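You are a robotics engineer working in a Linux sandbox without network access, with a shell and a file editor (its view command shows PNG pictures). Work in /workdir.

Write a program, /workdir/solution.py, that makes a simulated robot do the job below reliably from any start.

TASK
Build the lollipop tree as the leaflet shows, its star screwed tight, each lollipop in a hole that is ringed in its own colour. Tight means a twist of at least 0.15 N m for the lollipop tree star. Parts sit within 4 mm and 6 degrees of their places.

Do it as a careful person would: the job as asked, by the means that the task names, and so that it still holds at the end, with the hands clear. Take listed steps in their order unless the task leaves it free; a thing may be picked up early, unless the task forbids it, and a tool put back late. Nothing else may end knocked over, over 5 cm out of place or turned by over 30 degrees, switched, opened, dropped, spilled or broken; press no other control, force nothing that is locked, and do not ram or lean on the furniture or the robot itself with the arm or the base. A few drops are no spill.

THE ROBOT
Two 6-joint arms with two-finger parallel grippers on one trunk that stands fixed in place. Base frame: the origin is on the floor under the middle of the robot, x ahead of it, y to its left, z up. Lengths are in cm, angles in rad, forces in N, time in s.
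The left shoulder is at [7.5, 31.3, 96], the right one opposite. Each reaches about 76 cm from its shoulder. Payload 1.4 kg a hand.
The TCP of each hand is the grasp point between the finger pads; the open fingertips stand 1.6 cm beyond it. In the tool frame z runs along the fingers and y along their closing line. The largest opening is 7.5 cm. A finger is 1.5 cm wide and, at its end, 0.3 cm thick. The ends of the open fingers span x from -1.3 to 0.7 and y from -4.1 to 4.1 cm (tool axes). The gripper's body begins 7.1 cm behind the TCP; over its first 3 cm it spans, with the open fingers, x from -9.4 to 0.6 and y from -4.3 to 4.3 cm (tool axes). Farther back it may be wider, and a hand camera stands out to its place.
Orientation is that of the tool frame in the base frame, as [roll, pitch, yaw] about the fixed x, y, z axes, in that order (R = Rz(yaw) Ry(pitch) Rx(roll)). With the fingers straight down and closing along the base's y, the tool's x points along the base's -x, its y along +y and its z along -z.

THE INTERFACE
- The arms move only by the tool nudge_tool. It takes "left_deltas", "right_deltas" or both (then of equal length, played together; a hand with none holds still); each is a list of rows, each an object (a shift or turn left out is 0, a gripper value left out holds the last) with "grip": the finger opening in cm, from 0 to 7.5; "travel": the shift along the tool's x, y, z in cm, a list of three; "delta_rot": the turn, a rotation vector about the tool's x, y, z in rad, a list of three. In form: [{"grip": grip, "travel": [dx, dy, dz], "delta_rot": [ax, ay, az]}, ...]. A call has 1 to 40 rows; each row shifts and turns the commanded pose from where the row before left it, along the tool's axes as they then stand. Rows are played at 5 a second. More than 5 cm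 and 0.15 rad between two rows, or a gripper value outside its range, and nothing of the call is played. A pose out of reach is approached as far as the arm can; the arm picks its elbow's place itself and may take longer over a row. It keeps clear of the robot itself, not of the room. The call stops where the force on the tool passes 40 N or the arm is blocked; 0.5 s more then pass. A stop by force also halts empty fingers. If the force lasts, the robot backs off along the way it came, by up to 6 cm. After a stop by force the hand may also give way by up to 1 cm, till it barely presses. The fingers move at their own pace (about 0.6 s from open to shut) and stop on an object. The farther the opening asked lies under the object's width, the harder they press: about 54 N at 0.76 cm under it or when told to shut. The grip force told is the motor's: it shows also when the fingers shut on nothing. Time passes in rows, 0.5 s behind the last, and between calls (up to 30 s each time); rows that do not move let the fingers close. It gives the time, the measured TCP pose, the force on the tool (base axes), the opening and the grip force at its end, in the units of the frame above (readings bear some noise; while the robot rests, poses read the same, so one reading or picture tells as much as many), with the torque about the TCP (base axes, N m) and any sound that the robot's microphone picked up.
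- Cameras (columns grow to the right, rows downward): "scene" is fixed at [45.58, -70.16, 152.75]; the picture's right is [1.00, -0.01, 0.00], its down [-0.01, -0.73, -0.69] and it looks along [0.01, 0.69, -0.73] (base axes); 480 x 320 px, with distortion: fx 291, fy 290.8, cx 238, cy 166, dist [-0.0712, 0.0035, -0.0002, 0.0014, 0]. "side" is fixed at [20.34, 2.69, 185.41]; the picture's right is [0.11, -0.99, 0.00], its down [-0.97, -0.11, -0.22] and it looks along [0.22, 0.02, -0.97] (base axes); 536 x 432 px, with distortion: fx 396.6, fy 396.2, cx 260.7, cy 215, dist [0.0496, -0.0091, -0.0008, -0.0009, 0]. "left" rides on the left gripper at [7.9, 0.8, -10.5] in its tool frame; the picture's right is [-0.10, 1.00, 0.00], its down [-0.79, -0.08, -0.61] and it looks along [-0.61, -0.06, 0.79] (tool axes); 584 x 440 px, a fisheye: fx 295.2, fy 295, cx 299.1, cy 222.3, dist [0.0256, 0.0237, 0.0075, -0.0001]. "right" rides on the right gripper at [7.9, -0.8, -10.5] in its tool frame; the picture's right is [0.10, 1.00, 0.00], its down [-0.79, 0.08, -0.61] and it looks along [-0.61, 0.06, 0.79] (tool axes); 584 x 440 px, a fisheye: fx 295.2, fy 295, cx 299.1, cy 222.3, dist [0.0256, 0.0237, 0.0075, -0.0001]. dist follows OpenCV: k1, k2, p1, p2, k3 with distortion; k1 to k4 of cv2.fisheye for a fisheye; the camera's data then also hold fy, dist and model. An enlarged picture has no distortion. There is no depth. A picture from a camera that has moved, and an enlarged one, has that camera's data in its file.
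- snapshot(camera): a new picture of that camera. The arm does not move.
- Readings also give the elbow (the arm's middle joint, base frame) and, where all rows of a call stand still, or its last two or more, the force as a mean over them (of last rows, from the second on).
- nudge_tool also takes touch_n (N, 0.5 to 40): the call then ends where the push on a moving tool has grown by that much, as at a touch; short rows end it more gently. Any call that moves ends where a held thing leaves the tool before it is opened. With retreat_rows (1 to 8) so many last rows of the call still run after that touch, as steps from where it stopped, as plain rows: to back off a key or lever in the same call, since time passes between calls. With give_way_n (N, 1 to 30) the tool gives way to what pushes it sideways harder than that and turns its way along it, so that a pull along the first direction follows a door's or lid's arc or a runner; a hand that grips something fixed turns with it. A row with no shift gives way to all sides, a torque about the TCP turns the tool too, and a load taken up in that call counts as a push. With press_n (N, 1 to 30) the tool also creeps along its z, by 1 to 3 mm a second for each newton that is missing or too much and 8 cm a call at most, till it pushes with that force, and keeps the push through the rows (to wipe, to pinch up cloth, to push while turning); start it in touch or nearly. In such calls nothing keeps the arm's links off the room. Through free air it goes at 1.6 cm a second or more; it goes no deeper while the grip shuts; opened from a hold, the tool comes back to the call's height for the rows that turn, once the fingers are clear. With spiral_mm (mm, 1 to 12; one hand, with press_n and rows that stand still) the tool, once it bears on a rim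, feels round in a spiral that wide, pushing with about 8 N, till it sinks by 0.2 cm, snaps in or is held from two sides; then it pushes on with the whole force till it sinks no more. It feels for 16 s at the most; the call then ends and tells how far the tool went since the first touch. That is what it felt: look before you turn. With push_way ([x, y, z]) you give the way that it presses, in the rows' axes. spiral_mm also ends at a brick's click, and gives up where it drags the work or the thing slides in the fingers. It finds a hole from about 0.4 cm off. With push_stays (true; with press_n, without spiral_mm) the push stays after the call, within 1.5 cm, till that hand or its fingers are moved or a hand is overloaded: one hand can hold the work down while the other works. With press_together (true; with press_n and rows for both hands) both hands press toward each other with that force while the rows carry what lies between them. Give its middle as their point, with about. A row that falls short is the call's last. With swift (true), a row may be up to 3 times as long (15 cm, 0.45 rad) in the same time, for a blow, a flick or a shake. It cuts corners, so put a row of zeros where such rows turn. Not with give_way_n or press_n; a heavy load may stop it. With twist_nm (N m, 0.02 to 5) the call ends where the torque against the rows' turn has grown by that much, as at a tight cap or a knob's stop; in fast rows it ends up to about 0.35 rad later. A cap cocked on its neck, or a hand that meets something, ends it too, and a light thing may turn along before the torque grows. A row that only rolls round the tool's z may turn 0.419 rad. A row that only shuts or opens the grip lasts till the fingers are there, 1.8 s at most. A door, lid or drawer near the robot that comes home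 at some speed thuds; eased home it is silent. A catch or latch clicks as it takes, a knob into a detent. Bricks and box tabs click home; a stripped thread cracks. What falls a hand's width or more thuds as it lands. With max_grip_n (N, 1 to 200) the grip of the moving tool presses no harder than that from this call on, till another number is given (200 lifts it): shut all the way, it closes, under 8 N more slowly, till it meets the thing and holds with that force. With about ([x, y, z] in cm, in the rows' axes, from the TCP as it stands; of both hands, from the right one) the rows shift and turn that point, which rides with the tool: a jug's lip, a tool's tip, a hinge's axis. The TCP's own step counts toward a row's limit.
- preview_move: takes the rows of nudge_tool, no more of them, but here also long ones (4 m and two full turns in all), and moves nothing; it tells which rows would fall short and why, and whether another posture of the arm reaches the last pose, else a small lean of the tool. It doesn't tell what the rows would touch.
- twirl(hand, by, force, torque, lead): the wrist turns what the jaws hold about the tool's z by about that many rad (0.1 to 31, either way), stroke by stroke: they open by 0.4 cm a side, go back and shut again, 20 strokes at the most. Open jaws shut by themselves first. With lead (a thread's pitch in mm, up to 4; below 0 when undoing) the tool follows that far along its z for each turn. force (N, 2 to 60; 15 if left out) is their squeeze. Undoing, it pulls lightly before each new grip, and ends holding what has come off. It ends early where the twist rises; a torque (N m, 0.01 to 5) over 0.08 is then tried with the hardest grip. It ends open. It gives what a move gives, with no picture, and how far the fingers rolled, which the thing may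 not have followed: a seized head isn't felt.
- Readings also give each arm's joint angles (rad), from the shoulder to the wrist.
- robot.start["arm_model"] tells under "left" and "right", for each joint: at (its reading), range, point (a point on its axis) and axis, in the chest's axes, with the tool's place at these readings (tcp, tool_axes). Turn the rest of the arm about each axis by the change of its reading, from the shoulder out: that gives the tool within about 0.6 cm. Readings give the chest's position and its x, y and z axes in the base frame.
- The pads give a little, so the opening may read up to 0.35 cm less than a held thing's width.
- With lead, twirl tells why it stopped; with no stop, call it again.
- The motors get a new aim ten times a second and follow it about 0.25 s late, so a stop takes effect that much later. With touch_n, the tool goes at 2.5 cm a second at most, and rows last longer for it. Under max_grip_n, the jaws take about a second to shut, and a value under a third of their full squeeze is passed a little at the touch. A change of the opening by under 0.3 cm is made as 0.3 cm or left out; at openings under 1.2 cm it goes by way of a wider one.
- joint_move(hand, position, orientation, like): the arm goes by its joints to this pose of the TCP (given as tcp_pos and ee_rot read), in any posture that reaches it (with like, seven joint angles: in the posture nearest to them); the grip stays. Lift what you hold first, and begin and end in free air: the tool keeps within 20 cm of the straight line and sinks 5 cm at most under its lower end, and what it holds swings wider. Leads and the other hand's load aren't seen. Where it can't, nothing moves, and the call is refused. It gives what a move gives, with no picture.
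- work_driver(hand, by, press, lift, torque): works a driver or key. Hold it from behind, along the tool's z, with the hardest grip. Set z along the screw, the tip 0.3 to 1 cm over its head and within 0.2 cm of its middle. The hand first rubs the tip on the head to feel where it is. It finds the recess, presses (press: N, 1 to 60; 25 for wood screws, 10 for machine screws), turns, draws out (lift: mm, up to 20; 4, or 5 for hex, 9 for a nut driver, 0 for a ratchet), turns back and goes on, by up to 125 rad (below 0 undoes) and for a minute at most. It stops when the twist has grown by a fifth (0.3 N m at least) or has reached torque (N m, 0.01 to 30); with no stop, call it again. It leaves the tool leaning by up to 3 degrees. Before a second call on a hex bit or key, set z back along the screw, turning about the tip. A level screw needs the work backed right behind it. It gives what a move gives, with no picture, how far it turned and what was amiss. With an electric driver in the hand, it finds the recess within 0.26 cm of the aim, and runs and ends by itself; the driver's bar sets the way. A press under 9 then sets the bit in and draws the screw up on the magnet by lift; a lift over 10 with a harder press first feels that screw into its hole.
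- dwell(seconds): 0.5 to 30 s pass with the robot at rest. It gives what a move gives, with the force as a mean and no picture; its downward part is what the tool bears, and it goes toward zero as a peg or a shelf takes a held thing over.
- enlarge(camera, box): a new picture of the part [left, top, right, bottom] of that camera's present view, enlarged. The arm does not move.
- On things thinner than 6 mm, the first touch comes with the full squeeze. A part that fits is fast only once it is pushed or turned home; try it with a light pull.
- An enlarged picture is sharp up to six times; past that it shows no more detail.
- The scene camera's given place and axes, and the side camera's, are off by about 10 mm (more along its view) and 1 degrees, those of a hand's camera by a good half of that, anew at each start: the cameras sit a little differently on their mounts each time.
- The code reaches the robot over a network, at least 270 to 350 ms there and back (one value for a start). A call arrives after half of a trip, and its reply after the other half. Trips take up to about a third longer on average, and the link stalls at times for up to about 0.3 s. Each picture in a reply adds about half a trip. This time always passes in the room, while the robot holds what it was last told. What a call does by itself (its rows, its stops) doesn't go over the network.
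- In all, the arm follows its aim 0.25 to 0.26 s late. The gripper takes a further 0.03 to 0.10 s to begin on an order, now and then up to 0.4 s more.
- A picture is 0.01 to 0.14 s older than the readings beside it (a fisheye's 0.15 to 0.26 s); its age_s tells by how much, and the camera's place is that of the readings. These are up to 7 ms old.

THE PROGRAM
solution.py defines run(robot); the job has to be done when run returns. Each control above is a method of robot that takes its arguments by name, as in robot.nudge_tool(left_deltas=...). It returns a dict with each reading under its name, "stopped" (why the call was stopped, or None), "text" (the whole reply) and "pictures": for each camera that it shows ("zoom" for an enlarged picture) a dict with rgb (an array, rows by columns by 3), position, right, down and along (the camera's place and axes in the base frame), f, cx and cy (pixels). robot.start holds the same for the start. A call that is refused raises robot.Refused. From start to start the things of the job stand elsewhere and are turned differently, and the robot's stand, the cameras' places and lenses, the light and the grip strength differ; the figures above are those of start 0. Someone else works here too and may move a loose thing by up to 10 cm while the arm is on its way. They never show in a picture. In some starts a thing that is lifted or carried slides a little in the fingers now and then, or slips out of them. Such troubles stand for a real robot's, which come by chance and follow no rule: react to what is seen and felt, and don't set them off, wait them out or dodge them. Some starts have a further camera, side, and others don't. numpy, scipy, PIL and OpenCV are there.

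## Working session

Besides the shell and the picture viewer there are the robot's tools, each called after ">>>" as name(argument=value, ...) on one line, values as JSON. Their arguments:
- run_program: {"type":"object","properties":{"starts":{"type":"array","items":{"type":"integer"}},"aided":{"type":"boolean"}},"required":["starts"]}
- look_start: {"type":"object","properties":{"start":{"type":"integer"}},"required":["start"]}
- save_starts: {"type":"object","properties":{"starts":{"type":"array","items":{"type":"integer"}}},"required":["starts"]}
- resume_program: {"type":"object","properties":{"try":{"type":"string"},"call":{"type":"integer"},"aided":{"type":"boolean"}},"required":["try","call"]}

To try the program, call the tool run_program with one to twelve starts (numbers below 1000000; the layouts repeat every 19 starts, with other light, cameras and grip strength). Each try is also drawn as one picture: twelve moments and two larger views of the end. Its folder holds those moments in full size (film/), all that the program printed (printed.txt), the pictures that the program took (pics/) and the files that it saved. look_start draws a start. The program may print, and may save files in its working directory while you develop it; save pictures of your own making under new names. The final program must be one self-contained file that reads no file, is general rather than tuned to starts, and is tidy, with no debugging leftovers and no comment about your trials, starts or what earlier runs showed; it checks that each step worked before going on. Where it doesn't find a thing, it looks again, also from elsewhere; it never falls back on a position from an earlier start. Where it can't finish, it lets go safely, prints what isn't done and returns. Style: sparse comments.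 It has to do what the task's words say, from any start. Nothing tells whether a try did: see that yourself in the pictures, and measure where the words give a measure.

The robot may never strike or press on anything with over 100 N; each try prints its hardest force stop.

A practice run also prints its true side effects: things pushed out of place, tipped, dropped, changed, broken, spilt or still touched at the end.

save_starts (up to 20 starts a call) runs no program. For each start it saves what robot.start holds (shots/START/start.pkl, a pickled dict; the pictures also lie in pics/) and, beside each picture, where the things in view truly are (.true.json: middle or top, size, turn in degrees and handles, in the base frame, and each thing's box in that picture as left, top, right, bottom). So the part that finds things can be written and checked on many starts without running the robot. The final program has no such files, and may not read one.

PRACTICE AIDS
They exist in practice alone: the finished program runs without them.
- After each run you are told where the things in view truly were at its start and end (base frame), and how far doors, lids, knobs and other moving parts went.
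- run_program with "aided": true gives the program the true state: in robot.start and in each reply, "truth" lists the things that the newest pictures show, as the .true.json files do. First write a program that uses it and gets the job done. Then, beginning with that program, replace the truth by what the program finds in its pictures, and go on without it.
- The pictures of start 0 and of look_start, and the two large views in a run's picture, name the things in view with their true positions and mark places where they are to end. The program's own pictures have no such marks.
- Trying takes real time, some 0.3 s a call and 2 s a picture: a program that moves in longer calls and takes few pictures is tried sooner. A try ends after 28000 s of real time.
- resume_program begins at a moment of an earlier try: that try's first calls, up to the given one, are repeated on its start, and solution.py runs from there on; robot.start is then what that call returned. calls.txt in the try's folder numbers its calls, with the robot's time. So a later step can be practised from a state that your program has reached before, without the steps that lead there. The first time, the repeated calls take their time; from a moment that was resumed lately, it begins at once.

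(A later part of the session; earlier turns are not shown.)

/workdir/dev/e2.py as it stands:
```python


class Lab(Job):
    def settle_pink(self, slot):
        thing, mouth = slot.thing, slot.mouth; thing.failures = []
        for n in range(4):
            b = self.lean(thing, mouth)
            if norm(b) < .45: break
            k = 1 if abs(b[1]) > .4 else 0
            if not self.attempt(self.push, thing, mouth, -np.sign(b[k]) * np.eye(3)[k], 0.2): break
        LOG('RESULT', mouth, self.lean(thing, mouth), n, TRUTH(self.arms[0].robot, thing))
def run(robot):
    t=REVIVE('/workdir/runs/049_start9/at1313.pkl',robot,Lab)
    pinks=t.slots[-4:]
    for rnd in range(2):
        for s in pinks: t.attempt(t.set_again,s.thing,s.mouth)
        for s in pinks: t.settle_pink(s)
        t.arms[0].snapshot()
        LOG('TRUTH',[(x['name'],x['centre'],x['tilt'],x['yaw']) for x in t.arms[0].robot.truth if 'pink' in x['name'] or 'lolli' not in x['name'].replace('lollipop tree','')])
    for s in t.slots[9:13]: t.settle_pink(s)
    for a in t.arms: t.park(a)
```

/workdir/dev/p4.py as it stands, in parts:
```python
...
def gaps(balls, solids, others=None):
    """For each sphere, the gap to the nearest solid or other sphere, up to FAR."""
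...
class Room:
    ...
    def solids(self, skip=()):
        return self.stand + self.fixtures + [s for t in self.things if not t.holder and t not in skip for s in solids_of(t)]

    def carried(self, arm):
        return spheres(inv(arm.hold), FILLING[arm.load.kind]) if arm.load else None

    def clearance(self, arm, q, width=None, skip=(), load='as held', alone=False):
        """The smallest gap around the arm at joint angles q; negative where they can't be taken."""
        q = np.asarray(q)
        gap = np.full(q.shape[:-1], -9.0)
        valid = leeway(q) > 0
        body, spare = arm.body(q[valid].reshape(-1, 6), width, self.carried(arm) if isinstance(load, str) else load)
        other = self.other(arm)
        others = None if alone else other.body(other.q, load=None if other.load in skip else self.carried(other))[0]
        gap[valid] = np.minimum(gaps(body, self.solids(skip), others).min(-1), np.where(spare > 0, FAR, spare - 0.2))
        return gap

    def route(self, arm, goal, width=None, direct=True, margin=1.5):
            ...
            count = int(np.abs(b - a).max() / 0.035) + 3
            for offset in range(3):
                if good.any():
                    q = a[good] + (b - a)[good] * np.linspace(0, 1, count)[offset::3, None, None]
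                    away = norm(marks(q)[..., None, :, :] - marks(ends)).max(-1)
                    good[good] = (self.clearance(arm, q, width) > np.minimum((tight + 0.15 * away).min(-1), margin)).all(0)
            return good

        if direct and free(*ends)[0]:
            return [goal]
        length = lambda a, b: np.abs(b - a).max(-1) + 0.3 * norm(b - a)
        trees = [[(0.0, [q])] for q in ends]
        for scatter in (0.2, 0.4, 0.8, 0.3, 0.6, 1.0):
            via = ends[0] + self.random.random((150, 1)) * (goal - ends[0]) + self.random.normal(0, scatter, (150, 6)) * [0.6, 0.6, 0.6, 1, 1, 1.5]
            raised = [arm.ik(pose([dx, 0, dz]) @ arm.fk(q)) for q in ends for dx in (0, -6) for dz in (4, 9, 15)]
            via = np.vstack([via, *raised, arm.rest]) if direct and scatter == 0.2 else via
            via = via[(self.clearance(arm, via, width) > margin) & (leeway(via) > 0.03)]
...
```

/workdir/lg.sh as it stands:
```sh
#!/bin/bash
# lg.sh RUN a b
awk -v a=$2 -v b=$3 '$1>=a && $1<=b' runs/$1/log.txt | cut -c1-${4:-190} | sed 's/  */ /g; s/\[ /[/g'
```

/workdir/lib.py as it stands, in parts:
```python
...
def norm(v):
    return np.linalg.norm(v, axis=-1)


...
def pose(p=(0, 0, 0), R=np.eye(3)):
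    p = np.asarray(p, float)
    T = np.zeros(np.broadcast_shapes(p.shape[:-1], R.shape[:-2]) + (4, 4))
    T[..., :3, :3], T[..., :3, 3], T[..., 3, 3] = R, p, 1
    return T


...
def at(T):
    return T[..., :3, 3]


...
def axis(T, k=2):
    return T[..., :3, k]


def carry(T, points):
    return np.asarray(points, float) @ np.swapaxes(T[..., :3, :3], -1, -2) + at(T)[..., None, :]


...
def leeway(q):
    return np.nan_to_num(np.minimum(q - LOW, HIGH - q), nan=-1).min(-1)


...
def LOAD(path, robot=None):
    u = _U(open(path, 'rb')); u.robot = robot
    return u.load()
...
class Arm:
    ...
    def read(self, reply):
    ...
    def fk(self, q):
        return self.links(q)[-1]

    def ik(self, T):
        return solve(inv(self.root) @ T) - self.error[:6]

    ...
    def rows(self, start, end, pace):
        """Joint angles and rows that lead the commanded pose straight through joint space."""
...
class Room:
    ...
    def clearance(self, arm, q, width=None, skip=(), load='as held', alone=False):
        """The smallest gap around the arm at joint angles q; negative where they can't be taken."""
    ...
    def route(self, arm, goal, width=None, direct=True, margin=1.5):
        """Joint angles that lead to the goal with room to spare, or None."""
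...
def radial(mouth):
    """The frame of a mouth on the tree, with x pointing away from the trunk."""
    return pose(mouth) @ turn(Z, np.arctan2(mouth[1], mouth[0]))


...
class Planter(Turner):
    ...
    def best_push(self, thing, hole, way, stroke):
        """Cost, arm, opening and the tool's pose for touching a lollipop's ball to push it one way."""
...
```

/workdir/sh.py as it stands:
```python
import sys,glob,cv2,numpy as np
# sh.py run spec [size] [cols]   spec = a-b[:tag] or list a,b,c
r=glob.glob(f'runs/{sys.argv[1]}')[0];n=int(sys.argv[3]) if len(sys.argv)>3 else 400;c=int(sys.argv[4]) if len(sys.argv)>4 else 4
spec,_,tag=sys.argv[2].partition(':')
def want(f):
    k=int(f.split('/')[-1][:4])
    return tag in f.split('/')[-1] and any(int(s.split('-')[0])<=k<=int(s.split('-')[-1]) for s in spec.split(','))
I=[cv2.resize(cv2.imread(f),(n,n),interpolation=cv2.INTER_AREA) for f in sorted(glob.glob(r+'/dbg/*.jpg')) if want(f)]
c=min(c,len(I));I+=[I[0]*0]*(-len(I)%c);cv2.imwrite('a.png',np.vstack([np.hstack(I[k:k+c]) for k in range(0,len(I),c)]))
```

```bash
cd /workdir; ./lg.sh 050_start9 0 40 200 | head -70
```

```text
0 pick pink lollipop 2.08 left ball [45.64 4.1 93.35] axis in tool [-0.33 0.26 -0.91] 4.22 0
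5 spot pink lollipop [-0.17 0.12 -0.01] [-0. -0. -0.] q 0.82
7 spot pink lollipop [-0.01 0.01 0.05] [-0. -0. -0.] q 0.87
11 take left ball off [-0.06 -0.03 0.18] [0.14 -0.22 -0.03]
12 width 2.55 2.62 51.3
13 tree [0.32 -0.39 0.21] [-0.53 0.03 -5.26] q 0.67
13 ball [-0.61 0.78 5.92] from [-0.62 0.68 5.75] q 0.57
14 trace [0.09 0.06 -1.53] tip [0.09 0.05 -1.34] tilt [-2.3 4.29 0.11] F [-2.5 0. -0.8]
14 release 0 1.6 [-0.9 4.85 1004.62 998.69] closing [0.4 -0.9 0.18] ball [0.5 0.52 6.03] axis [3.37 3.5 ]
17 tree [0.33 -0.34 0.22] [-0.49 0.12 -4.6 ] q 0.6
17 ball [0.84 0.8 5.92] from [0.47 0.48 6.02] q 0.89
17 LEAN pink lollipop [0.84 0.8 5.92] truth ([47.1, 5.5, 89.7], 8, -114.0) 2141.6
17 pick pink lollipop 2.1 right ball [45.59 -1.25 93.33] axis in tool [-0.33 -0.26 -0.91] 4.22 2141.6
22 spot pink lollipop [0.09 0.02 0.01] [-0. 0. -0.] q 0.77
24 spot pink lollipop [0.02 0.01 0.02] [0. 0. 0.] q 0.75
30 take right ball off [0.03 0.07 0.04] [0.09 -0.14 -0.21]
31 width 2.64 2.62 51.0
32 tree [-0.21 -0.21 0.21] [0.22 0.35 -4.09] q 0.69
32 ball [-0.67 0.57 5.92] from [-0.78 0.64 5.73] q 0.33
33 trace [0.04 -0.1 -1.53] tip [0.02 0.1 -1.46] tilt [4.65 1.96 0.16] F [2.7 0.2 1.9]
33 release 3 1.6 [-0.54 4.99 4.83 -1.24] closing [-0.21 -0.93 -0.31] ball [0.42 -0.39 5.91] axis [3.33 -3.79]
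36 tree [-0.21 -0.25 0.21] [0.14 0.08 -3.73] q 0.6
36 ball [0.81 -0.09 5.92] from [0.44 0.07 5.73] q 0.88
36 LEAN pink lollipop [0.81 -0.09 5.92] truth ([46.8, -1.8, 89.7], 6, -72.0) 2173.8
36 pick pink lollipop 1.51 left ball [39.97 4.19 93.34] axis in tool [-0.34 0. -0.94] 4.22 2173.8
```

View /workdir/runs/050_start9/film.png

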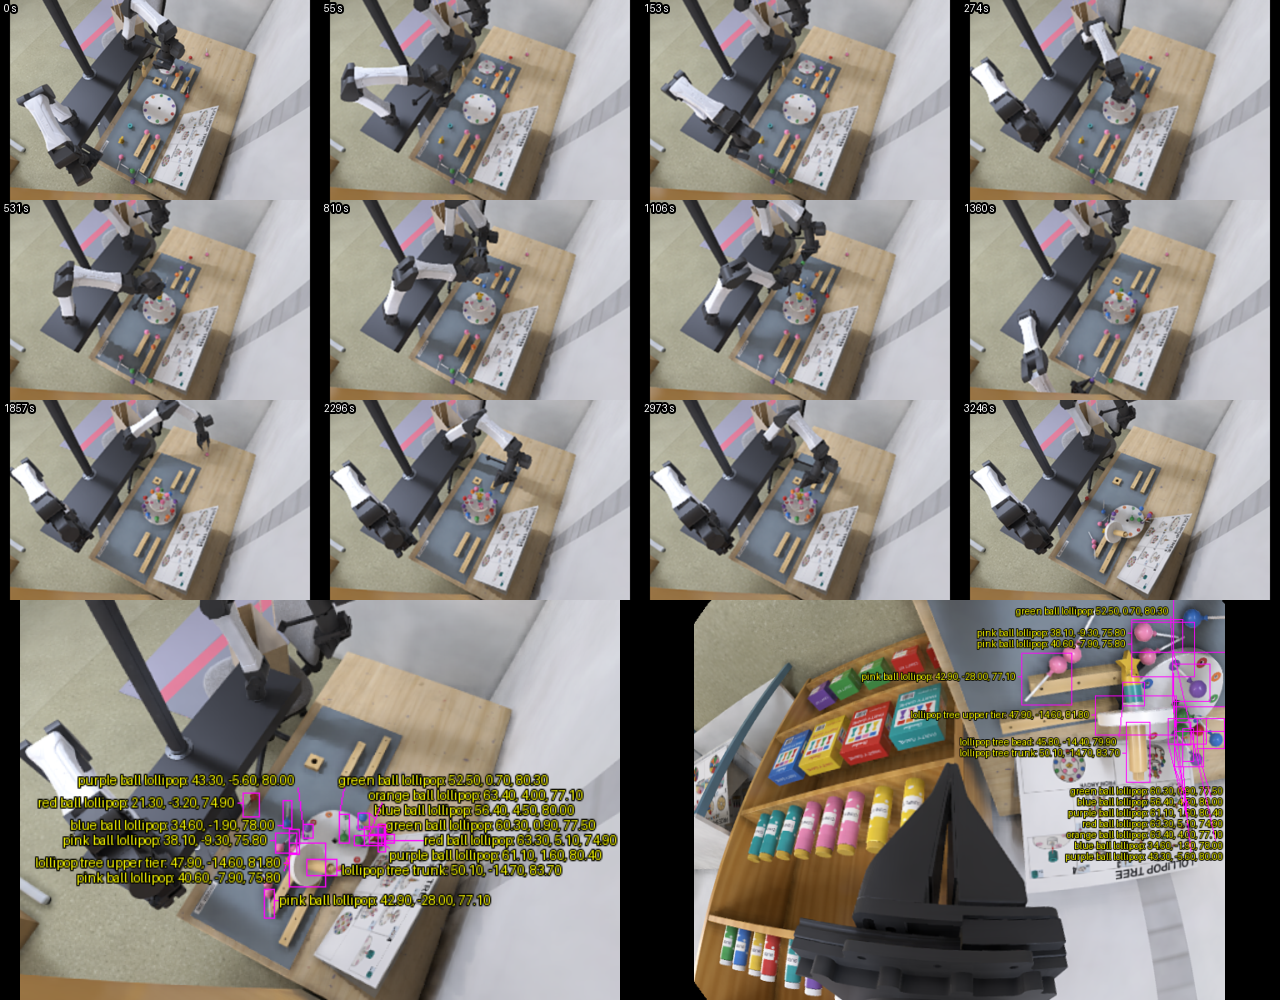

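```bash
cd /workdir && grep -E "^[0-9]+ (push|RESULT|TROUBLE|TRUTH)|PUSHED|  stop|LEAN|  cut|  go " runs/050_start9/log.txt | sed 's/array//g; s/  */ /g; s/\[ /[/g; s/pink lollipop//; s/np.float64//g' | cut -c1-175 | head -120
```

```text
17 LEAN  [0.84 0.8 5.92] truth ([47.1, 5.5, 89.7], 8, -114.0) 2141.6
36 LEAN  [0.81 -0.09 5.92] truth ([46.8, -1.8, 89.7], 6, -72.0) 2173.8
56 LEAN  [0.8 0.64 5.92] truth ([40.0, -0.4, 89.7], 7, 29.0) 2205.2
77 LEAN  [0.7 -0.6 5.92] truth ([39.5, -0.9, 89.7], 7, 28.0) 2234.8
77 push  [3.25 3.25 9.6 ] [-0. -1. -0.] from [0.84 0.8 0. ] 2.23 ('left', 0, ([0.42, -0.11, -0.9 ]), ([0. , 0.93, 0.37])) 2234.8
97 PUSHED [0.74 -0.29 0. ] ([47.5, 5.0, 89.7], 7, -117.0) 2267.5
97 push  [3.25 3.25 9.6 ] [-1. -0. -0.] from [0.74 -0.29 0. ] 2.45 ('left', 0, ([-0.01, -0.78, -0.62]), ([0.83, 0. , 0.55])) 2267.5
116 PUSHED [-0.25 -0.57 0. ] ([47.2, 4.5, 89.7], 6, -118.0) 2296.3
116 push  [3.25 3.25 9.6 ] [0. 1. 0.] from [-0.25 -0.57 0. ] 2.59 ('right', 0, ([0.24, 0.24, -0.94]), ([1., 0., 0.])) 2296.3
131 PUSHED [-0.28 0.15 0. ] ([46.9, 4.9, 89.7], 2, -117.0) 2320.1
131 RESULT [3.25 3.25 9.6 ] [-0.28 0.15 0. ] 3 ([46.9, 4.9, 89.7], 2, -117.0)
131 push  [3.25 -3.25 9.6 ] [-1. -0. -0.] from [0.81 -0.09 0. ] 1.93 ('right', 0, ([-0.07, 0.71, -0.7 ]), ([0.83, -0. , 0.55])) 2320.1
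146 PUSHED [-0.16 -0.76 0. ] ([46.1, -1.7, 89.7], 6, -73.0) 2341.4
146 push  [3.25 -3.25 9.6 ] [0. 1. 0.] from [-0.16 -0.76 0. ] 1.71 ('left', 0, ([0.63, 0.14, -0.76]), ([0.83, -0. , 0.55])) 2341.4
164 PUSHED [-0.74 0.65 0. ] ([46.5, -1.0, 89.7], 9, -73.0) 2371.5
164 push  [3.25 -3.25 9.6 ] [-0. -1. -0.] from [-0.74 0.65 0. ] 3.77 ('left', 0, ([0.17, -0.17, -0.97]), ([1., 0., 0.])) 2371.5
179 PUSHED [-0.74 -0.24 0. ] ([46.1, -1.3, 89.7], 6, -73.0) 2396.1
179 push  [3.25 -3.25 9.6 ] [1. 0. 0.] from [-0.74 -0.24 0. ] 3.3 ('right', 3.5, ([0.25, 0.24, -0.94]), ([-0., -1., -0.])) 2396.1
198 PUSHED [0.68 -0.24 0. ] ([46.7, -1.9, 89.7], 6, -71.0) 2424.6
198 RESULT [3.25 -3.25 9.6 ] [0.68 -0.24 0. ] 3 ([46.7, -1.9, 89.7], 6, -71.0)
198 push  [-3.25 3.25 9.6 ] [-0. -1. -0.] from [0.8 0.64 0. ] 1.66 ('left', 0, ([0.54, 0.24, -0.81]), ([0.83, -0. , 0.55])) 2424.6
214 PUSHED [0.72 -0.21 0. ] ([39.5, -0.9, 89.7], 7, 27.0) 2452.5
214 push  [-3.25 3.25 9.6 ] [-1. -0. -0.] from [0.72 -0.21 0. ] 1.84 ('right', 0, ([0.69, -0.11, -0.72]), ([0.83, 0. , 0.55])) 2452.5
236 PUSHED [-0.16 -0.68 0. ] ([39.5, -0.9, 89.7], 7, 27.0) 2488.5
236 push  [-3.25 3.25 9.6 ] [0. 1. 0.] from [-0.16 -0.68 0. ] 1.76 ('left', 0, ([-0.09, -0.7 , -0.71]), ([0.83, -0. , 0.55])) 2488.5
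252 PUSHED [-0.23 0.17 0. ] ([39.5, -0.9, 89.7], 7, 27.0) 2515.2
252 RESULT [-3.25 3.25 9.6 ] [-0.23 0.17 0. ] 3 ([39.5, -0.9, 89.7], 7, 27.0)
252 push  [-3.25 -3.25 9.6 ] [0. 1. 0.] from [0.7 -0.6 0. ] 1.69 ('right', 0, ([0.59, -0.2 , -0.78]), ([0.83, -0. , 0.55])) 2515.2
270 PUSHED [0.61 0.27 0. ] ([39.8, -1.3, 89.7], 6, 24.0) 2543.3
270 push  [-3.25 -3.25 9.6 ] [-1. -0. -0.] from [0.61 0.27 0. ] 1.71 ('left', 0, ([0.63, 0.14, -0.76]), ([0.83, -0. , 0.55])) 2543.3
287 PUSHED [-0.22 0.58 0. ] ([40.4, -1.1, 89.7], 6, 22.0) 2573.5
287 push  [-3.25 -3.25 9.6 ] [-0. -1. -0.] from [-0.22 0.58 0. ] 1.7 ('right', 0, ([-0.16, 0.62, -0.77]), ([0.83, -0. , 0.55])) 2573.5
304 PUSHED [-0.62 -0.15 0. ] ([40.2, -0.6, 89.7], 6, 22.0) 2601.6
304 push  [-3.25 -3.25 9.6 ] [1. 0. 0.] from [-0.62 -0.15 0. ] 1000.0 None 2601.6
304 TROUBLE Trouble('the  cannot be pushed')
304 RESULT [-3.25 -3.25 9.6 ] [-0.62 -0.15 0. ] 3 ([40.2, -0.6, 89.7], 6, 22.0)
305 TRUTH [('lollipop tree trunk', [43.5, 2.0, 83.6], 0, 87.0), ('lollipop tree upper tier', [43.5, 2.0, 86.5], 0, 85.0), ('lollipop tree bead', [43.6, 2.0, 89.4], 0, -80.0), 
324 LEAN  [0.87 0.81 5.92] truth ([47.1, 5.5, 89.7], 9, -118.0) 2631.9
343 LEAN  [0.69 -0.89 5.92] truth ([46.4, -2.1, 89.7], 9, -73.0) 2662.2
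359 LEAN  [0.49 0.7 5.92] truth ([40.1, -0.5, 89.7], 8, 20.0) 2686.0
380 LEAN  [-0.6 -0.69 5.92] truth ([40.1, -0.4, 89.7], 9, 17.0) 2715.1
380 push  [3.25 3.25 9.6 ] [-0. -1. -0.] from [0.87 0.81 0. ] 2.22 ('right', 0, ([0.69, -0.11, -0.72]), ([0.83, -0. , 0.55])) 2715.1
395 PUSHED [0.68 -0.13 0. ] ([47.4, 5.1, 89.7], 6, -117.0) 2738.4
395 push  [3.25 3.25 9.6 ] [-1. -0. -0.] from [0.68 -0.13 0. ] 2.15 ('left', 0, ([-0.01, -0.78, -0.62]), ([0.83, 0. , 0.55])) 2738.4
416 PUSHED [-0.25 0.84 0. ] ([46.6, 5.1, 89.7], 6, -117.0) 2771.7
416 push  [3.25 3.25 9.6 ] [-0. -1. -0.] from [-0.25 0.84 0. ] 2.11 ('left', 0, ([-0.03, -0.55, -0.84]), ([-0. , -0.93, 0.37])) 2771.7
435 PUSHED [-0.69 -0.23 0. ] ([46.9, 4.6, 89.7], 6, -117.0) 2800.4
435 push  [3.25 3.25 9.6 ] [1. 0. 0.] from [-0.69 -0.23 0. ] 20.84 ('left', 3.5, ([0.66, -0.69, -0.31]), ([0., 1., -0.])) 2800.4
435 TROUBLE Trouble('the  cannot be pushed')
435 RESULT [3.25 3.25 9.6 ] [-0.69 -0.23 0. ] 3 ([46.9, 4.6, 89.7], 6, -117.0)
435 push  [3.25 -3.25 9.6 ] [0. 1. 0.] from [0.69 -0.89 0. ] 1.95 ('left', 0, ([0.63, 0.14, -0.76]), ([0.83, -0. , 0.55])) 2800.4
451 PUSHED [0.62 0.19 0. ] ([46.9, -1.7, 89.7], 6, -73.0) 2828.4
451 push  [3.25 -3.25 9.6 ] [-1. -0. -0.] from [0.62 0.19 0. ] 2.01 ('right', 0, ([0.02, 0.79, -0.62]), ([0.83, -0. , 0.55])) 2828.4
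470 PUSHED [-0.23 0.64 0. ] ([46.7, -1.1, 89.7], 6, -72.0) 2859.5
470 push  [3.25 -3.25 9.6 ] [-0. -1. -0.] from [-0.23 0.64 0. ] 2.48 ('left', 0, ([0.28, -0.29, -0.91]), ([1., -0., 0.])) 2859.5
485 PUSHED [-0.37 -0.18 0. ] ([46.3, -1.4, 89.7], 3, -73.0) 2883.1
485 RESULT [3.25 -3.25 9.6 ] [-0.37 -0.18 0. ] 3 ([46.3, -1.4, 89.7], 3, -73.0)
485 push  [-3.25 3.25 9.6 ] [-0. -1. -0.] from [0.49 0.7 0. ] 1.9 ('left', 0, ([0.54, 0.24, -0.81]), ([0.83, -0. , 0.55])) 2883.1
502 PUSHED [0.72 -0.21 0. ] ([40.1, -0.4, 89.7], 9, 17.0) 2914.2
502 push  [-3.25 3.25 9.6 ] [-1. -0. -0.] from [0.72 -0.21 0. ] 1.83 ('right', 0, ([0.69, -0.11, -0.72]), ([0.83, 0. , 0.55])) 2914.2
524 PUSHED [-0.14 -0.68 0. ] ([40.1, -0.4, 89.7], 9, 17.0) 2949.6
524 push  [-3.25 3.25 9.6 ] [0. 1. 0.] from [-0.14 -0.68 0. ] 1.76 ('left', 0, ([-0.09, -0.7 , -0.71]), ([0.83, -0. , 0.55])) 2949.6
540 PUSHED [-0.64 0.14 0. ] ([40.1, -0.4, 89.7], 9, 17.0) 2976.7
540 push  [-3.25 3.25 9.6 ] [1. 0. 0.] from [-0.64 0.14 0. ] 1000.0 None 2976.7
540 TROUBLE Trouble('the  cannot be pushed')
540 RESULT [-3.25 3.25 9.6 ] [-0.64 0.14 0. ] 3 ([40.1, -0.4, 89.7], 9, 17.0)
540 push  [-3.25 -3.25 9.6 ] [0. 1. 0.] from [-0.6 -0.69 0. ] 1.7 ('right', 0, ([0.59, -0.2 , -0.78]), ([0.83, -0. , 0.55])) 2976.7
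561 PUSHED [-0.66 0.26 0. ] ([40.4, -0.9, 89.7], 6, 18.0) 3010.7
561 push  [-3.25 -3.25 9.6 ] [1. 0. 0.] from [-0.66 0.26 0. ] 7.73 ('left', 4.6, ([0.15, -0.15, -0.98]), ([-0., -1., 0.])) 3010.7
583 PUSHED [-0.7 0.63 0. ] ([40.7, -1.2, 89.7], 9, 21.0) 3050.4
583 push  [-3.25 -3.25 9.6 ] [-0. -1. -0.] from [-0.7 0.63 0. ] 1.71 ('right', 0, ([-0.07, 0.71, -0.7 ]), ([0.83, -0. , 0.55])) 3050.4
597 PUSHED [-0.68 -0.14 0. ] ([40.4, -0.9, 89.7], 6, 20.0) 3072.8
597 push  [-3.25 -3.25 9.6 ] [1. 0. 0.] from [-0.68 -0.14 0. ] 1000.0 None 3072.8
597 TROUBLE Trouble('the  cannot be pushed')
597 RESULT [-3.25 -3.25 9.6 ] [-0.68 -0.14 0. ] 3 ([40.4, -0.9, 89.7], 6, 20.0)
598 TRUTH [('lollipop tree trunk', [43.5, 1.9, 83.6], 0, 90.0), ('lollipop tree upper tier', [43.5, 2.0, 86.5], 0, 88.0), ('lollipop tree bead', [43.6, 2.0, 89.4], 0, -77.0), 
598 push green lollipop [-2.72 8.37 0. ] [-1. -0. -0.] from [0.6 0.15 0. ] 2.23 ('left', 0, ([-0.15, -0.43, -0.89]), ([-0. , -0.93, 0.37])) 3072.8
618 PUSHED [-0.55 0.51 0. ] ([40.7, 10.0, 80.0], 7, -116.0) 3102.8
618 push green lollipop [-2.72 8.37 0. ] [-0. -1. -0.] from [-0.55 0.51 0. ] 4.56 ('right', 0, ([0.44, -0.18, -0.88]), ([-0. , -0.93, 0.37])) 3102.8
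637 PUSHED [-0.52 -0.26 0. ] ([41.1, 10.1, 80.0], 5, -115.0) 3135.7
637 push green lollipop [-2.72 8.37 0. ] [1. 0. 0.] from [-0.52 -0.26 0. ] 1000.0 None 3135.7
637 TROUBLE Trouble('the green lollipop cannot be pushed')
637 RESULT [-2.72 8.37 0. ] [-0.52 -0.26 0. ] 2 ([41.1, 10.1, 80.0], 5, -115.0)
637 push blue lollipop [-2.72 -8.37 0. ] [-1. -0. -0.] from [0.72 0.05 0. ] 2.19 ('right', 0, ([-0.18, 0.46, -0.87]), ([0. , 0.93, 0.37])) 3135.7
639 stop right astray [41.64 -8.62 93.5 ] [0.6 4.4 12. ] 0.0
641 go right 2 [39.51 -12.71 90.36] off 2.12
642 push blue lollipop [-2.72 -8.37 0. ] [-1. -0. -0.] from [0.72 0.05 0. ] 2.91 ('left', 0, ([0.63, -0.22, -0.75]), ([1., 0., -0.])) 3150.3
644 stop right astray [28.03 -37.99 104.93] [3.7 -0.6 3.6] 0.0
648 go left 3 [38.81 -10.64 94.37] off 7.88
650 stop left stopped in row 5 (left hand): the arm was blocked (hand on something outside); the commanded pose is now the measured one [38.09 -11.65 94.88] [2.2 -1.2 1.1] 0.0
652 go left 2 [37.47 -12.06 94.06] off 7.66
654 stop left stopped in row 6 (left hand): the arm was blocked (hand on something outside); the commanded pose is now the measured one [37.97 -12.57 94.71] [0.7 2.3 1. ] 0.0
654 TROUBLE Trouble('the left arm finds no way')
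654 RESULT [-2.72 -8.37 0. ] [0.72 0.05 0. ] 1 ([37.8, -16.3, 80.0], 7, 128.0)
654 push orange lollipop [-7.12 5.17 0. ] [-1. -0. -0.] from [0.62 -0.04 0. ] 1.89 ('left', 0, ([0.53, 0.09, -0.84]), ([0. , 0.93, 0.37])) 3174.2
656 stop left astray [33.68 0.79 95.08] [1.1 -5.7 16.6] 0.0
658 stop left stopped in row 7 (left hand): the force on the tool passed its limit at 46 N (the readings are from after the stop); the commanded pose is n [33.36 6.12 96.43] [
660 stop left astray [34.01 3.55 95.35] [1.4 -0.6 23.1] 0.0
661 TROUBLE Trouble('the left arm finds no way')
661 RESULT [-7.12 5.17 0. ] [0.62 -0.04 0. ] 0 ([25.6, -5.5, 80.5], 16, -137.0)
661 push purple lollipop [-7.12 -5.17 0. ] [-1. -0. -0.] from [0.67 0.13 0. ] 2.16 ('right', 0, ([0.04, 0.59, -0.81]), ([-0. , 0.93, 0.37])) 3182.6
663 stop left astray [29.55 38.79 108.43] [0.1 -0.8 -0.6] 0.0
667 go right 1 [35.22 -8.33 90.09] off 2.99
669 go right 2 [34.68 -8.34 89.91] off 2.49
670 push purple lollipop [-7.12 -5.17 0. ] [-1. -0. -0.] from [0.67 0.13 0. ] 2.46 ('right', 0, ([0.49, -0.04, -0.87]), ([0. , -0.93, 0.37])) 3196.9
672 stop right stopped in row 18 (right hand): the force on the tool passed its limit at 46 N (the readings are from after the stop); the commanded pose is [27.75 2.17 91.16] 
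674 go right 2 [29.21 -5.08 85.37] off 3.34
676 go right 2 [30.58 -4.45 88.08] off 0.74
677 push purple lollipop [-7.12 -5.17 0. ] [-1. -0. -0.] from [0.67 0.13 0. ] 3.09 ('left', 0, ([0.38, -0.54, -0.75]), ([1., 0., 0.])) 3212.7
679 go right 1 [25.01 -38.19 107.55] off 3.38
684 push purple lollipop [-7.12 -5.17 0. ] [-1. -0. -0.] from [0.67 0.13 0. ] 4.73 ('left', 0, ([0.49, -0.05, -0.87]), ([-0. , 0.93, 0.37])) 3230.8
687 RESULT [-7.12 -5.17 0. ] [0.67 0.13 0. ] 3 ([43.3, -5.6, 80.0], 9, 42.0)
```

```bash
cd /workdir && ./lg.sh 050_start9 630 644 230; awk '$1>=1313+634 && $1<=1313+642' runs/050_start9/calls.txt | cut -c1-250; head -3 runs/050_start9/calls.txt; tail -2 runs/050_start9/calls.txt; ls runs/050_start9 | head -20
```

```text
630 tree [-0.02 0.05 0.27] [0.02 0.12 -0.4 ] q 0.52
630 ball [-0.51 -0.02 5.8 ] from [-0.55 0.23 5.53] q 0.85
630 pushed [-0.51 -0.02 0. ] hand [-0.42 -0.22 5.84] ([40.9, 10.1, 80.0], 5, -116.0)
632 tree [-0.01 0.04 0.25] [0.09 0.08 -0.39] q 0.53
632 ball [-0.5 -0.1 5.8] from [-0.55 -0.03 5.55] q 0.85
632 pushed [-0.5 -0.1 0. ] hand [-0.36 -0.34 5.88] ([41.0, 10.1, 80.0], 5, -116.0)
634 tree [-0.02 0.06 0.28] [0.05 0.02 -0.38] q 0.54
634 ball [-0.5 -0.27 5.8 ] from [-0.56 -0.1 5.52] q 0.87
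634 pushed [-0.5 -0.27 0. ] hand [-0.46 -0.47 5.82] ([41.1, 10.1, 80.0], 5, -115.0)
637 tree [-0.04 0.08 0.28] [0.04 0.15 -0.28] q 0.56
637 ball [-0.52 -0.26 5.8 ] from [-0.58 -0.28 5.51] q 0.89
637 PUSHED [-0.52 -0.26 0. ] ([41.1, 10.1, 80.0], 5, -115.0) 3135.7
637 push green lollipop [-2.72 8.37 0. ] [1. 0. 0.] from [-0.52 -0.26 0. ] 1000.0 None 3135.7
637 TROUBLE Trouble('the green lollipop cannot be pushed')
637 RESULT [-2.72 8.37 0. ] [-0.52 -0.26 0. ] 2 ([41.1, 10.1, 80.0], 5, -115.0)
637 push blue lollipop [-2.72 -8.37 0. ] [-1. -0. -0.] from [0.72 0.05 0. ] 2.19 ('right', 0, array([-0.18, 0.46, -0.87]), array([0. , 0.93, 0.37])) 3135.7
639 stop right astray [41.64 -8.62 93.5 ] [0.6 4.4 12. ] 0.0
641 go right 2 [39.51 -12.71 90.36] off 2.12
642 tree [-1.01 0.11 0.01] [-0.01 0.02 -0. ] q 0.04
642 ball [-0. -0. 5.8] from [0.49 1.04 5.79] q 0.0
642 push blue lollipop [-2.72 -8.37 0. ] [-1. -0. -0.] from [0.72 0.05 0. ] 2.91 ('left', 0, array([0.63, -0.22, -0.75]), array([1., 0., -0.])) 3150.3
644 stop right astray [28.03 -37.99 104.93] [3.7 -0.6 3.6] 0.0
1947 3131.9 s enlarge
1948 3133.8 s nudge_tool
1949 3135.7 s nudge_tool
1950 3136.0 s enlarge
1951 3140.8 s preview_move
1952 3147.6 s nudge_tool
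1953 3148.0 s preview_move
1954 3150.3 s nudge_tool
1955 3150.6 s enlarge
1 0.3 s preview_move
2 2.3 s nudge_tool
3 2.7 s preview_move
2001 3241.9 s preview_move
2002 3245.7 s nudge_tool
calls.txt
dbg
film
film.png
log.txt
pics
printed.txt
solution.py
```

```bash
cd /workdir && grep -E "^[0-9]+ push|pushed|PUSHED" runs/050_start9/log.txt | sed 's/array//g; s/  */ /g; s/\[ /[/g; s/pink lollipop//; s/np.float64//g' | awk '$1>=97 && $1<=304' | cut -c1-95 | sed 's/ (\[.*//' 
```

```text
97 PUSHED [0.74 -0.29 0. ]
97 push  [3.25 3.25 9.6 ] [-1. -0. -0.] from [0.74 -0.29 0. ] 2.45 ('left', 0,
105 pushed [0.37 -0.55 0. ] hand [0.03 -0.23 5.56]
107 pushed [0.07 -0.59 0. ] hand [-0.27 -0.23 5.62]
109 pushed [-0.12 -0.53 0. ] hand [-0.49 -0.2 5.65]
111 pushed [-0.14 -0.59 0. ] hand [-0.5 -0.23 5.65]
113 pushed [-0.26 -0.57 0. ] hand [-0.5 -0.24 5.63]
116 PUSHED [-0.25 -0.57 0. ]
116 push  [3.25 3.25 9.6 ] [0. 1. 0.] from [-0.25 -0.57 0. ] 2.59 ('right', 0,
126 pushed [-0.31 -0.04 0. ] hand [-0.39 -0.01 5.44]
128 pushed [-0.3 0.16 0. ] hand [-0.37 0.11 5.43]
131 PUSHED [-0.28 0.15 0. ]
131 push  [3.25 -3.25 9.6 ] [-1. -0. -0.] from [0.81 -0.09 0. ] 1.93 ('right', 0,
139 pushed [0.22 -0.72 0. ] hand [-0.03 -0.79 5.95]
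141 pushed [0.04 -0.76 0. ] hand [-0.21 -0.79 5.93]
143 pushed [-0.17 -0.76 0. ] hand [-0.46 -0.91 5.96]
146 PUSHED [-0.16 -0.76 0. ]
146 push  [3.25 -3.25 9.6 ] [0. 1. 0.] from [-0.16 -0.76 0. ] 1.71 ('left', 0,
155 pushed [-0.23 -0.26 0. ] hand [-0.36 -0.07 5.42]
157 pushed [-0.29 0.06 0. ] hand [-0.29 0.18 5.41]
159 pushed [-0.28 0.05 0. ] hand [-0.29 0.18 5.41]
161 pushed [-0.32 0.16 0. ] hand [-0.35 0.34 5.52]
164 PUSHED [-0.74 0.65 0. ]
164 push  [3.25 -3.25 9.6 ] [-0. -1. -0.] from [-0.74 0.65 0. ] 3.77 ('left', 0,
172 pushed [-0.72 -0.02 0. ] hand [-0.76 0.01 5.49]
174 pushed [-0.72 -0.09 0. ] hand [-0.76 -0.02 5.44]
176 pushed [-0.74 -0.24 0. ] hand [-0.7 -0.16 5.46]
179 PUSHED [-0.74 -0.24 0. ]
179 push  [3.25 -3.25 9.6 ] [1. 0. 0.] from [-0.74 -0.24 0. ] 3.3 ('right', 3.5,
187 pushed [-0.34 -0.15 0. ] hand [-0.31 -0.17 5.92]
189 pushed [0.07 -0.2 0. ] hand [-0.09 -0.17 5.86]
191 pushed [0.07 -0.21 0. ] hand [-0.09 -0.16 5.87]
193 pushed [0.07 -0.13 0. ] hand [0.06 -0.16 5.88]
195 pushed [0.15 -0.16 0. ] hand [0.19 -0.1 5.94]
198 PUSHED [0.68 -0.24 0. ]
198 push  [-3.25 3.25 9.6 ] [-0. -1. -0.] from [0.8 0.64 0. ] 1.66 ('left', 0,
207 pushed [0.73 0.27 0. ] hand [0.06 0.12 5.67]
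209 pushed [0.73 0.03 0. ] hand [0.15 -0.15 5.63]
211 pushed [0.73 -0.2 0. ] hand [0.16 -0.24 5.58]
214 PUSHED [0.72 -0.21 0. ]
214 push  [-3.25 3.25 9.6 ] [-1. -0. -0.] from [0.72 -0.21 0. ] 1.84 ('right', 0,
224 pushed [0.33 -0.17 0. ] hand [0. -0.33 5.6 ]
226 pushed [0.14 -0.18 0. ] hand [-0.16 -0.28 5.56]
228 pushed [-0.06 -0.66 0. ] hand [-0.42 -0.32 5.59]
230 pushed [-0.06 -0.66 0. ] hand [-0.52 -0.34 5.57]
232 pushed [-0.15 -0.66 0. ] hand [-0.64 -0.34 5.59]
236 PUSHED [-0.16 -0.68 0. ]
236 push  [-3.25 3.25 9.6 ] [0. 1. 0.] from [-0.16 -0.68 0. ] 1.76 ('left', 0,
245 pushed [-0.17 -0.19 0. ] hand [-0.19 -0.02 5.52]
247 pushed [-0.23 0.01 0. ] hand [-0.21 0.15 5.59]
249 pushed [-0.26 0.2 0. ] hand [-0.21 0.3 5.61]
252 PUSHED [-0.23 0.17 0. ]
252 push  [-3.25 -3.25 9.6 ] [0. 1. 0.] from [0.7 -0.6 0. ] 1.69 ('right', 0,
261 pushed [0.58 -0.18 0. ] hand [0.54 -0.22 5.57]
263 pushed [0.59 -0.04 0. ] hand [0.54 0.03 5.61]
265 pushed [0.59 0.09 0. ] hand [0.43 0.14 5.6 ]
267 pushed [0.61 0.27 0. ] hand [0.5 0.28 5.55]
270 PUSHED [0.61 0.27 0. ]
270 push  [-3.25 -3.25 9.6 ] [-1. -0. -0.] from [0.61 0.27 0. ] 1.71 ('left', 0,
280 pushed [0.2 0.59 0. ] hand [0.08 0.2 5.59]
282 pushed [-0.03 0.59 0. ] hand [-0.23 0.23 5.58]
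284 pushed [-0.21 0.59 0. ] hand [-0.39 0.3 5.59]
287 PUSHED [-0.22 0.58 0. ]
287 push  [-3.25 -3.25 9.6 ] [-0. -1. -0.] from [-0.22 0.58 0. ] 1.7 ('right', 0,
297 pushed [-0.39 0.26 0. ] hand [-0.2 0.14 5.98]
299 pushed [-0.61 0.18 0. ] hand [-0.23 -0.02 6.01]
301 pushed [-0.63 -0.17 0. ] hand [-0.26 -0.34 5.99]
304 PUSHED [-0.62 -0.15 0. ]
304 push  [-3.25 -3.25 9.6 ] [1. 0. 0.] from [-0.62 -0.15 0. ] 1000.0 None 2601.6
304 TROUBLE Trouble('the  cannot be pushed')
```

```bash
cd /workdir && export OMP_NUM_THREADS=1 OPENBLAS_NUM_THREADS=1 && cat > t21.py <<'EOF'
exec(open('tl.py').read())
t,=LOAD('runs/049_start9/at1313.pkl');t.__class__=Job
for a in t.arms: a.rest = np.array([0.35 * a.side, -0.3, 1.8, 1.22, 0, 0]);a.q=a.rest
v0,_=LOAD('runs/050_start9/dbg/0637_ball.pkl');v1,_=LOAD('runs/050_start9/dbg/0642_ball.pkl')
arm=t.arms[1];arm.q=v0.q;arm.width=0;print(v0.q,v1.q,at(arm.T),axis(arm.T),at(t.base))
s=[s for s in t.slots if norm(s.mouth-[-2.72,-8.37,0])<.1][0];hole=t.base@radial(s.mouth)
c,a,w,T=t.best_push(s.thing,hole,-axis(hole,0),.9);print(c,a.name,w,axis(T))
goal=arm.ik(pose(.4*axis(hole,0))@T@pose(-4*Z));print('goal',goal,at(arm.fk(goal)))
for rep in range(4):
    p=t.route(arm,goal,0);print(len(p),np.array(p))
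    P=[arm.q,*p];rows=[x for a,b in zip(P,P[1:]) for x,_ in arm.rows(a,b,1.)];print(len(rows),t.clearance(arm,np.array(rows),0))
    print(at(arm.fk(np.array(P))))
for x in t.things: print(x.name,at(x.T),x.holder)
EOF
python t21.py 2>&1 | head -70; python sh.py 050_start9 637,642 400 2
```

```text
[ 1.16  1.19  0.48  1.38 -0.51 -0.82] [0.22 0.63 1.47 1.09 0.51 0.59] [36.69  9.75 88.72] [ 0.44 -0.18 -0.88] [42.73  1.34 77.82]
2.1867634934199534 right 0 [-0.18  0.46 -0.87]
goal [0.25 0.67 1.46 1.03 0.48 0.58] [ 39.94 -12.15  88.36]
3 [[ 1.12  0.67  1.38  0.77 -0.14 -0.63]
 [ 0.48  0.62  1.28  1.02  0.27  0.19]
 [ 0.25  0.67  1.46  1.03  0.48  0.58]]
22 [ 2.74  2.14  1.7   1.64  2.36  1.47  1.18  1.33 -0.16 -2.04 -1.25 -1.48 -1.99 -0.06  1.42  2.91  3.    3.    3.    3.    3.    3.  ]
[[ 36.69   9.75  88.72]
 [ 31.19   7.97  86.57]
 [ 41.3   -6.63  92.07]
 [ 39.94 -12.15  88.36]]
4 [[ 1.17  0.52  1.4   1.3  -0.2  -0.64]
 [ 0.75  0.58  1.29  1.35  0.2  -0.02]
 [ 0.44  0.71  1.39  1.31  0.31  0.27]
 [ 0.25  0.67  1.46  1.03  0.48  0.58]]
24 [3.   3.   3.   3.   3.   3.   3.   3.   3.   3.   3.   3.   3.   2.79 1.37 0.66 0.67 1.95 3.   3.   3.   3.   3.   3.  ]
[[ 36.69   9.75  88.72]
 [ 25.09  -2.16  93.39]
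 [ 29.09  -4.85  93.82]
 [ 32.83 -11.26  88.85]
 [ 39.94 -12.15  88.36]]
Traceback (most recent call last):
  File "/workdir/t21.py", line 10, in <module>
    p=t.route(arm,goal,0);print(len(p),np.array(p))
                                ~~~^^^
TypeError: object of type 'NoneType' has no len()
```

```bash
cd /workdir && export OMP_NUM_THREADS=1 OPENBLAS_NUM_THREADS=1 && cat > /tmp/e.py <<'EOF'
from ed import sub
s=open('dev/p4.py').read()
a=s.index("    def clearance(self");b=s.index("        if direct and free(*ends)[0]:")
s=s[:a]+'''    def margins(self, arm, q, width=None, skip=(), load='as held', alone=False):
        """The smallest gap around the arm at joint angles q, and the room left in that posture."""
        body, spare = arm.body(q, width, self.carried(arm) if isinstance(load, str) else load)
        other = self.other(arm)
        others = None if alone else other.body(other.q, load=None if other.load in skip else self.carried(other))[0]
        return np.c_[gaps(body, self.solids(skip), others).min(-1), np.minimum(spare, 20 * leeway(q))]

    def clearance(self, arm, q, *details, **options):
        """The smallest gap around the arm at joint angles q; negative where they can't be taken."""
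        q = np.asarray(q)
        gap = np.full(q.shape[:-1], -9.0)
        valid = leeway(q) > 0
        around, spare = self.margins(arm, q[valid].reshape(-1, 6), *details, **options).T
        gap[valid] = np.where(spare > 0, around, -9)
        return gap

    def route(self, arm, goal, width=None, direct=True, margin=1.5):
        """Joint angles that lead to the goal with room to spare, or None."""
        width = arm.width if arm.load else max(arm.width, width or 0)
        ends = np.array([arm.q, goal])
        tight = self.margins(arm, ends, width) - 0.15
        marks = lambda q: carry(arm.fk(q), [[0, 0, 1], [9, 0, -11], [-9, 0, -7]])
        if tight[1, 0] < -0.6:
            return None

        def free(a, b):
            a, b = np.broadcast_arrays(np.atleast_2d(a), np.atleast_2d(b))
            good = np.ones(len(a), bool)
            count = int(np.abs(b - a).max() / 0.035) + 3
            for offset in range(3):
                if good.any():
                    q = (a[good] + (b - a)[good] * np.linspace(0, 1, count)[offset::3, None, None]).reshape(-1, 6)
                    away = norm(marks(q)[:, None] - marks(ends)).max(-1)
                    needed = np.minimum((tight + away[..., None] * [0.15, 0.05]).min(1), [margin, 0])
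                    good[good] = (self.margins(arm, q, width) > needed).all(1).reshape(-1, good.sum()).all(0)
            return good

'''+s[b:]
open('dev/p4.py','w').write(s)
EOF
python /tmp/e.py; ./build.sh dev/e2.py; python t21.py 2>&1 | grep -v "lollipop\|None$" | head -40
for r in runs/03[3-9]* runs/04*; do n=$(grep -hE "LEAN|left " $r/log.txt 2>/dev/null | grep -oE "\], [0-9]+, -?[0-9.]+\)" | awk -F, '{print $2}' | sort -n | uniq -c | awk '{printf "%s:%s ",$2,$1}'); echo $r $n; done
```

```text
[ 1.16  1.19  0.48  1.38 -0.51 -0.82] [0.22 0.63 1.47 1.09 0.51 0.59] [36.69  9.75 88.72] [ 0.44 -0.18 -0.88] [42.73  1.34 77.82]
2.1867634934199534 right 0 [-0.18  0.46 -0.87]
goal [0.25 0.67 1.46 1.03 0.48 0.58] [ 39.94 -12.15  88.36]
4 [[ 1.27  1.03  0.61  1.45 -0.51 -0.7 ]
 [ 0.28  0.37  1.32  1.46  0.48  0.62]
 [ 0.25  0.63  1.36  1.17  0.48  0.58]
 [ 0.25  0.67  1.46  1.03  0.48  0.58]]
25 [-9.    2.56  3.    3.    3.    3.    3.    3.    3.    2.94  3.    3.    3.    3.    3.    3.    3.    3.    3.    3.    3.    3.    3.    3.    3.  ]
[[ 36.69   9.75  88.72]
 [ 30.69   9.75  92.72]
 [ 33.94 -12.15 103.36]
 [ 39.94 -12.15  92.36]
 [ 39.94 -12.15  88.36]]
4 [[ 1.07  1.04  0.66  0.96 -0.33 -0.22]
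 [ 0.67  0.63  1.12  0.68  0.41  0.31]
 [-0.01  0.27  1.49  0.86  0.74  0.58]
 [ 0.25  0.67  1.46  1.03  0.48  0.58]]
27 [-9.   -9.   -9.    2.54  2.89  3.    3.    3.    3.    3.    3.    3.    3.    3.    3.    2.99  3.    3.    3.    3.    3.    3.    3.    3.    3.    3.    3.  ]
[[ 36.69   9.75  88.72]
 [ 39.13  14.58  89.21]
 [ 43.47   7.79  98.56]
 [ 45.3  -18.39 105.37]
 [ 39.94 -12.15  88.36]]
4 [[ 0.81  0.87  0.77  0.85 -0.05 -0.33]
 [ 0.53  0.69  0.77  1.07  0.3  -0.1 ]
 [ 0.22  0.68  1.19  1.02  0.41  0.34]
 [ 0.25  0.67  1.46  1.03  0.48  0.58]]
24 [-9.   -9.    2.01  2.06  2.42  3.    2.6   2.57  3.    2.56  3.    3.    3.    3.    3.    3.    3.    3.    3.    3.    3.    3.    3.    3.  ]
[[ 36.69   9.75  88.72]
 [ 47.69   8.73  94.92]
 [ 48.2   -1.37 102.7 ]
 [ 47.49 -13.36  93.12]
 [ 39.94 -12.15  88.36]]
4 [[ 1.05  0.82  0.7   1.27 -0.26 -0.33]
 [ 0.28  0.37  1.32  1.46  0.48  0.62]
 [ 0.25  0.63  1.36  1.17  0.48  0.58]
 [ 0.25  0.67  1.46  1.03  0.48  0.58]]
24 [-9.   -9.    3.    3.    3.    3.    3.    2.57  2.8   3.    2.85  3.    3.    3.    3.    3.    3.    3.    3.    3.    3.    3.    3.    3.  ]
[[ 36.69   9.75  88.72]
 [ 35.6    8.15  97.54]
runs/033_start0 0:2 1:2 2:1 3:1 5:3 6:5 7:4 8:1
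runs/033_start15 0:2 5:2 6:2 7:2 8:2
runs/033_start2 0:2 5:5 6:2 7:1
runs/033_start5 0:2 2:1 4:1 5:2 6:5 7:1 8:1 9:1
runs/034_start5
runs/035_start5
runs/036_start5
runs/037_start5
runs/038_start5
runs/039_start5
runs/040_start5
runs/041_start5
runs/042_start5
runs/043_start5 5:3 6:2 7:3 9:4
runs/044_start5 5:1 6:1
runs/045_start5 9:32
runs/046_start5 3:2 4:3 5:13 6:1 7:6
runs/047_start5
runs/048_start5 3:1 5:2 7:1
runs/049_start1 0:3 5:8 6:8 7:3 8:1 9:1
runs/049_start16 0:3
runs/049_start6 0:3
runs/049_start9 0:3 2:1 3:1 4:1 5:20 6:7 7:6 8:2 9:7
```

```bash
cd /workdir && for s in 1 9; do grep -E "^[0-9]+ pick .* lollipop" -A2 runs/049_start$s/log.txt | grep -E "pick|spot" | sed 's/  */ /g; s/\[ /[/g' | awk '/pick/{p=($0 ~ / 8[23]\.[0-9]* ?\] axis/); if(p) printf "\n%s", substr($0,1,62); next} p{printf " |%s %s %s", $5,$6,$7}' | head -9; done; echo; python - <<'EOF'
import pickle,json,glob
f=sorted(glob.glob('/workdir/runs/049_start16/pics/*.true.json'))
print(len(f))
print(open('/workdir/runs/049_start16/printed.txt').read()[-300:])
EOF
ls runs/049_start16 runs/049_start16/film | head -40
```

```text
520 pick red lollipop 3.1 right ball [52.68 6.44 83.46] axis i |[0.09 -0.04 0.01] |[0.01 0.02 0.02]
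584 pick orange lollipop 2.1 right ball [51.52 -17.07 82.62] a |[0.2 0.1 0.14] |[0.03 0.01 -0.
675 pick blue lollipop 1.2 left ball [45.64 16.29 83.39] axis  |[0.02 0.02 0.05] |[-0. 0.01 0.01]
691 pick green lollipop 1.92 right ball [44.17 -23.57 82.58] a |[-0.13 -0.22 0.13] |[-0.01 0.01 -0.
716 pick green lollipop 2.6 right ball [51.57 -29.11 82.6 ] ax |[0.04 0.18 0.06] |[0.03 0. -0.01]
910 pick orange lollipop 1.32 left ball [35.32 12.19 83.33] ax |[0.07 0.01 0.02] |[0.02 0.02 -0.
1241 pick pink lollipop 2.22 left ball [51.08 -11.11 82.7 ] ax |[-0.1 0.18 0.08]
494 pick purple lollipop 2.06 left ball [44.56 31.97 82.94] ax |[0.08 0.28 0.09] |[0.01 0.01 -0.
524 pick orange lollipop 2.06 right ball [50.4 -23.22 82.91] a |[0.27 0.16 0.13] |[0.06 0.04 -0.01]
552 pick blue lollipop 1.85 left ball [51.43 25.52 82.91] axis |[0.14 -0.14 0.04] |[0. 0. 0.03]
800 pick orange lollipop 2.03 left ball [44.04 25.6 82.94] axi |[-0.05 -0.08 -0.03] |[-0.01 0. 0.01]
974 pick green lollipop 1.37 right ball [44.89 -7.81 83.59] ax |[0.16 -0.16 0.1 |[-0. 0.01 -0.
1006 pick pink lollipop 2.3 left ball [43.52 -17.22 83. ] axis |[-0.14 0.02 0.05] |[-0.02 -0. 0.04]
1034 pick pink lollipop 1.68 right ball [50.11 -17.16 82.95] a |[-0. 0.2 0.08] |[-0.02 0.05 0.02]
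1201 pick orange lollipop 2.14 right ball [50.46 -4.05 83.61]  |[0.13 -0.03 0.11] |[0.01 0.01 0.04]

0
Not done: star (missing), red (missing), purple (missing), orange (missing), blue (missing), green (missing), green (missing), blue (missing), orange (missing), purple (missing), red (missing), pink (missing), pink (missing), pink (missing), pink (missing)

runs/049_start16:
at140.pkl
at167.pkl
at191.pkl
at388.pkl
at456.pkl
calls.txt
dbg
film
film.png
log.txt
pics
printed.txt
solution.py
survey.pkl

runs/049_start16/film:
00_0s.png
01_23s.png
02_54s.png
03_102s.png
04_132s.png
05_169s.png
06_236s.png
07_291s.png
08_361s.png
09_503s.png
10_626s.png
11_757s.png
```

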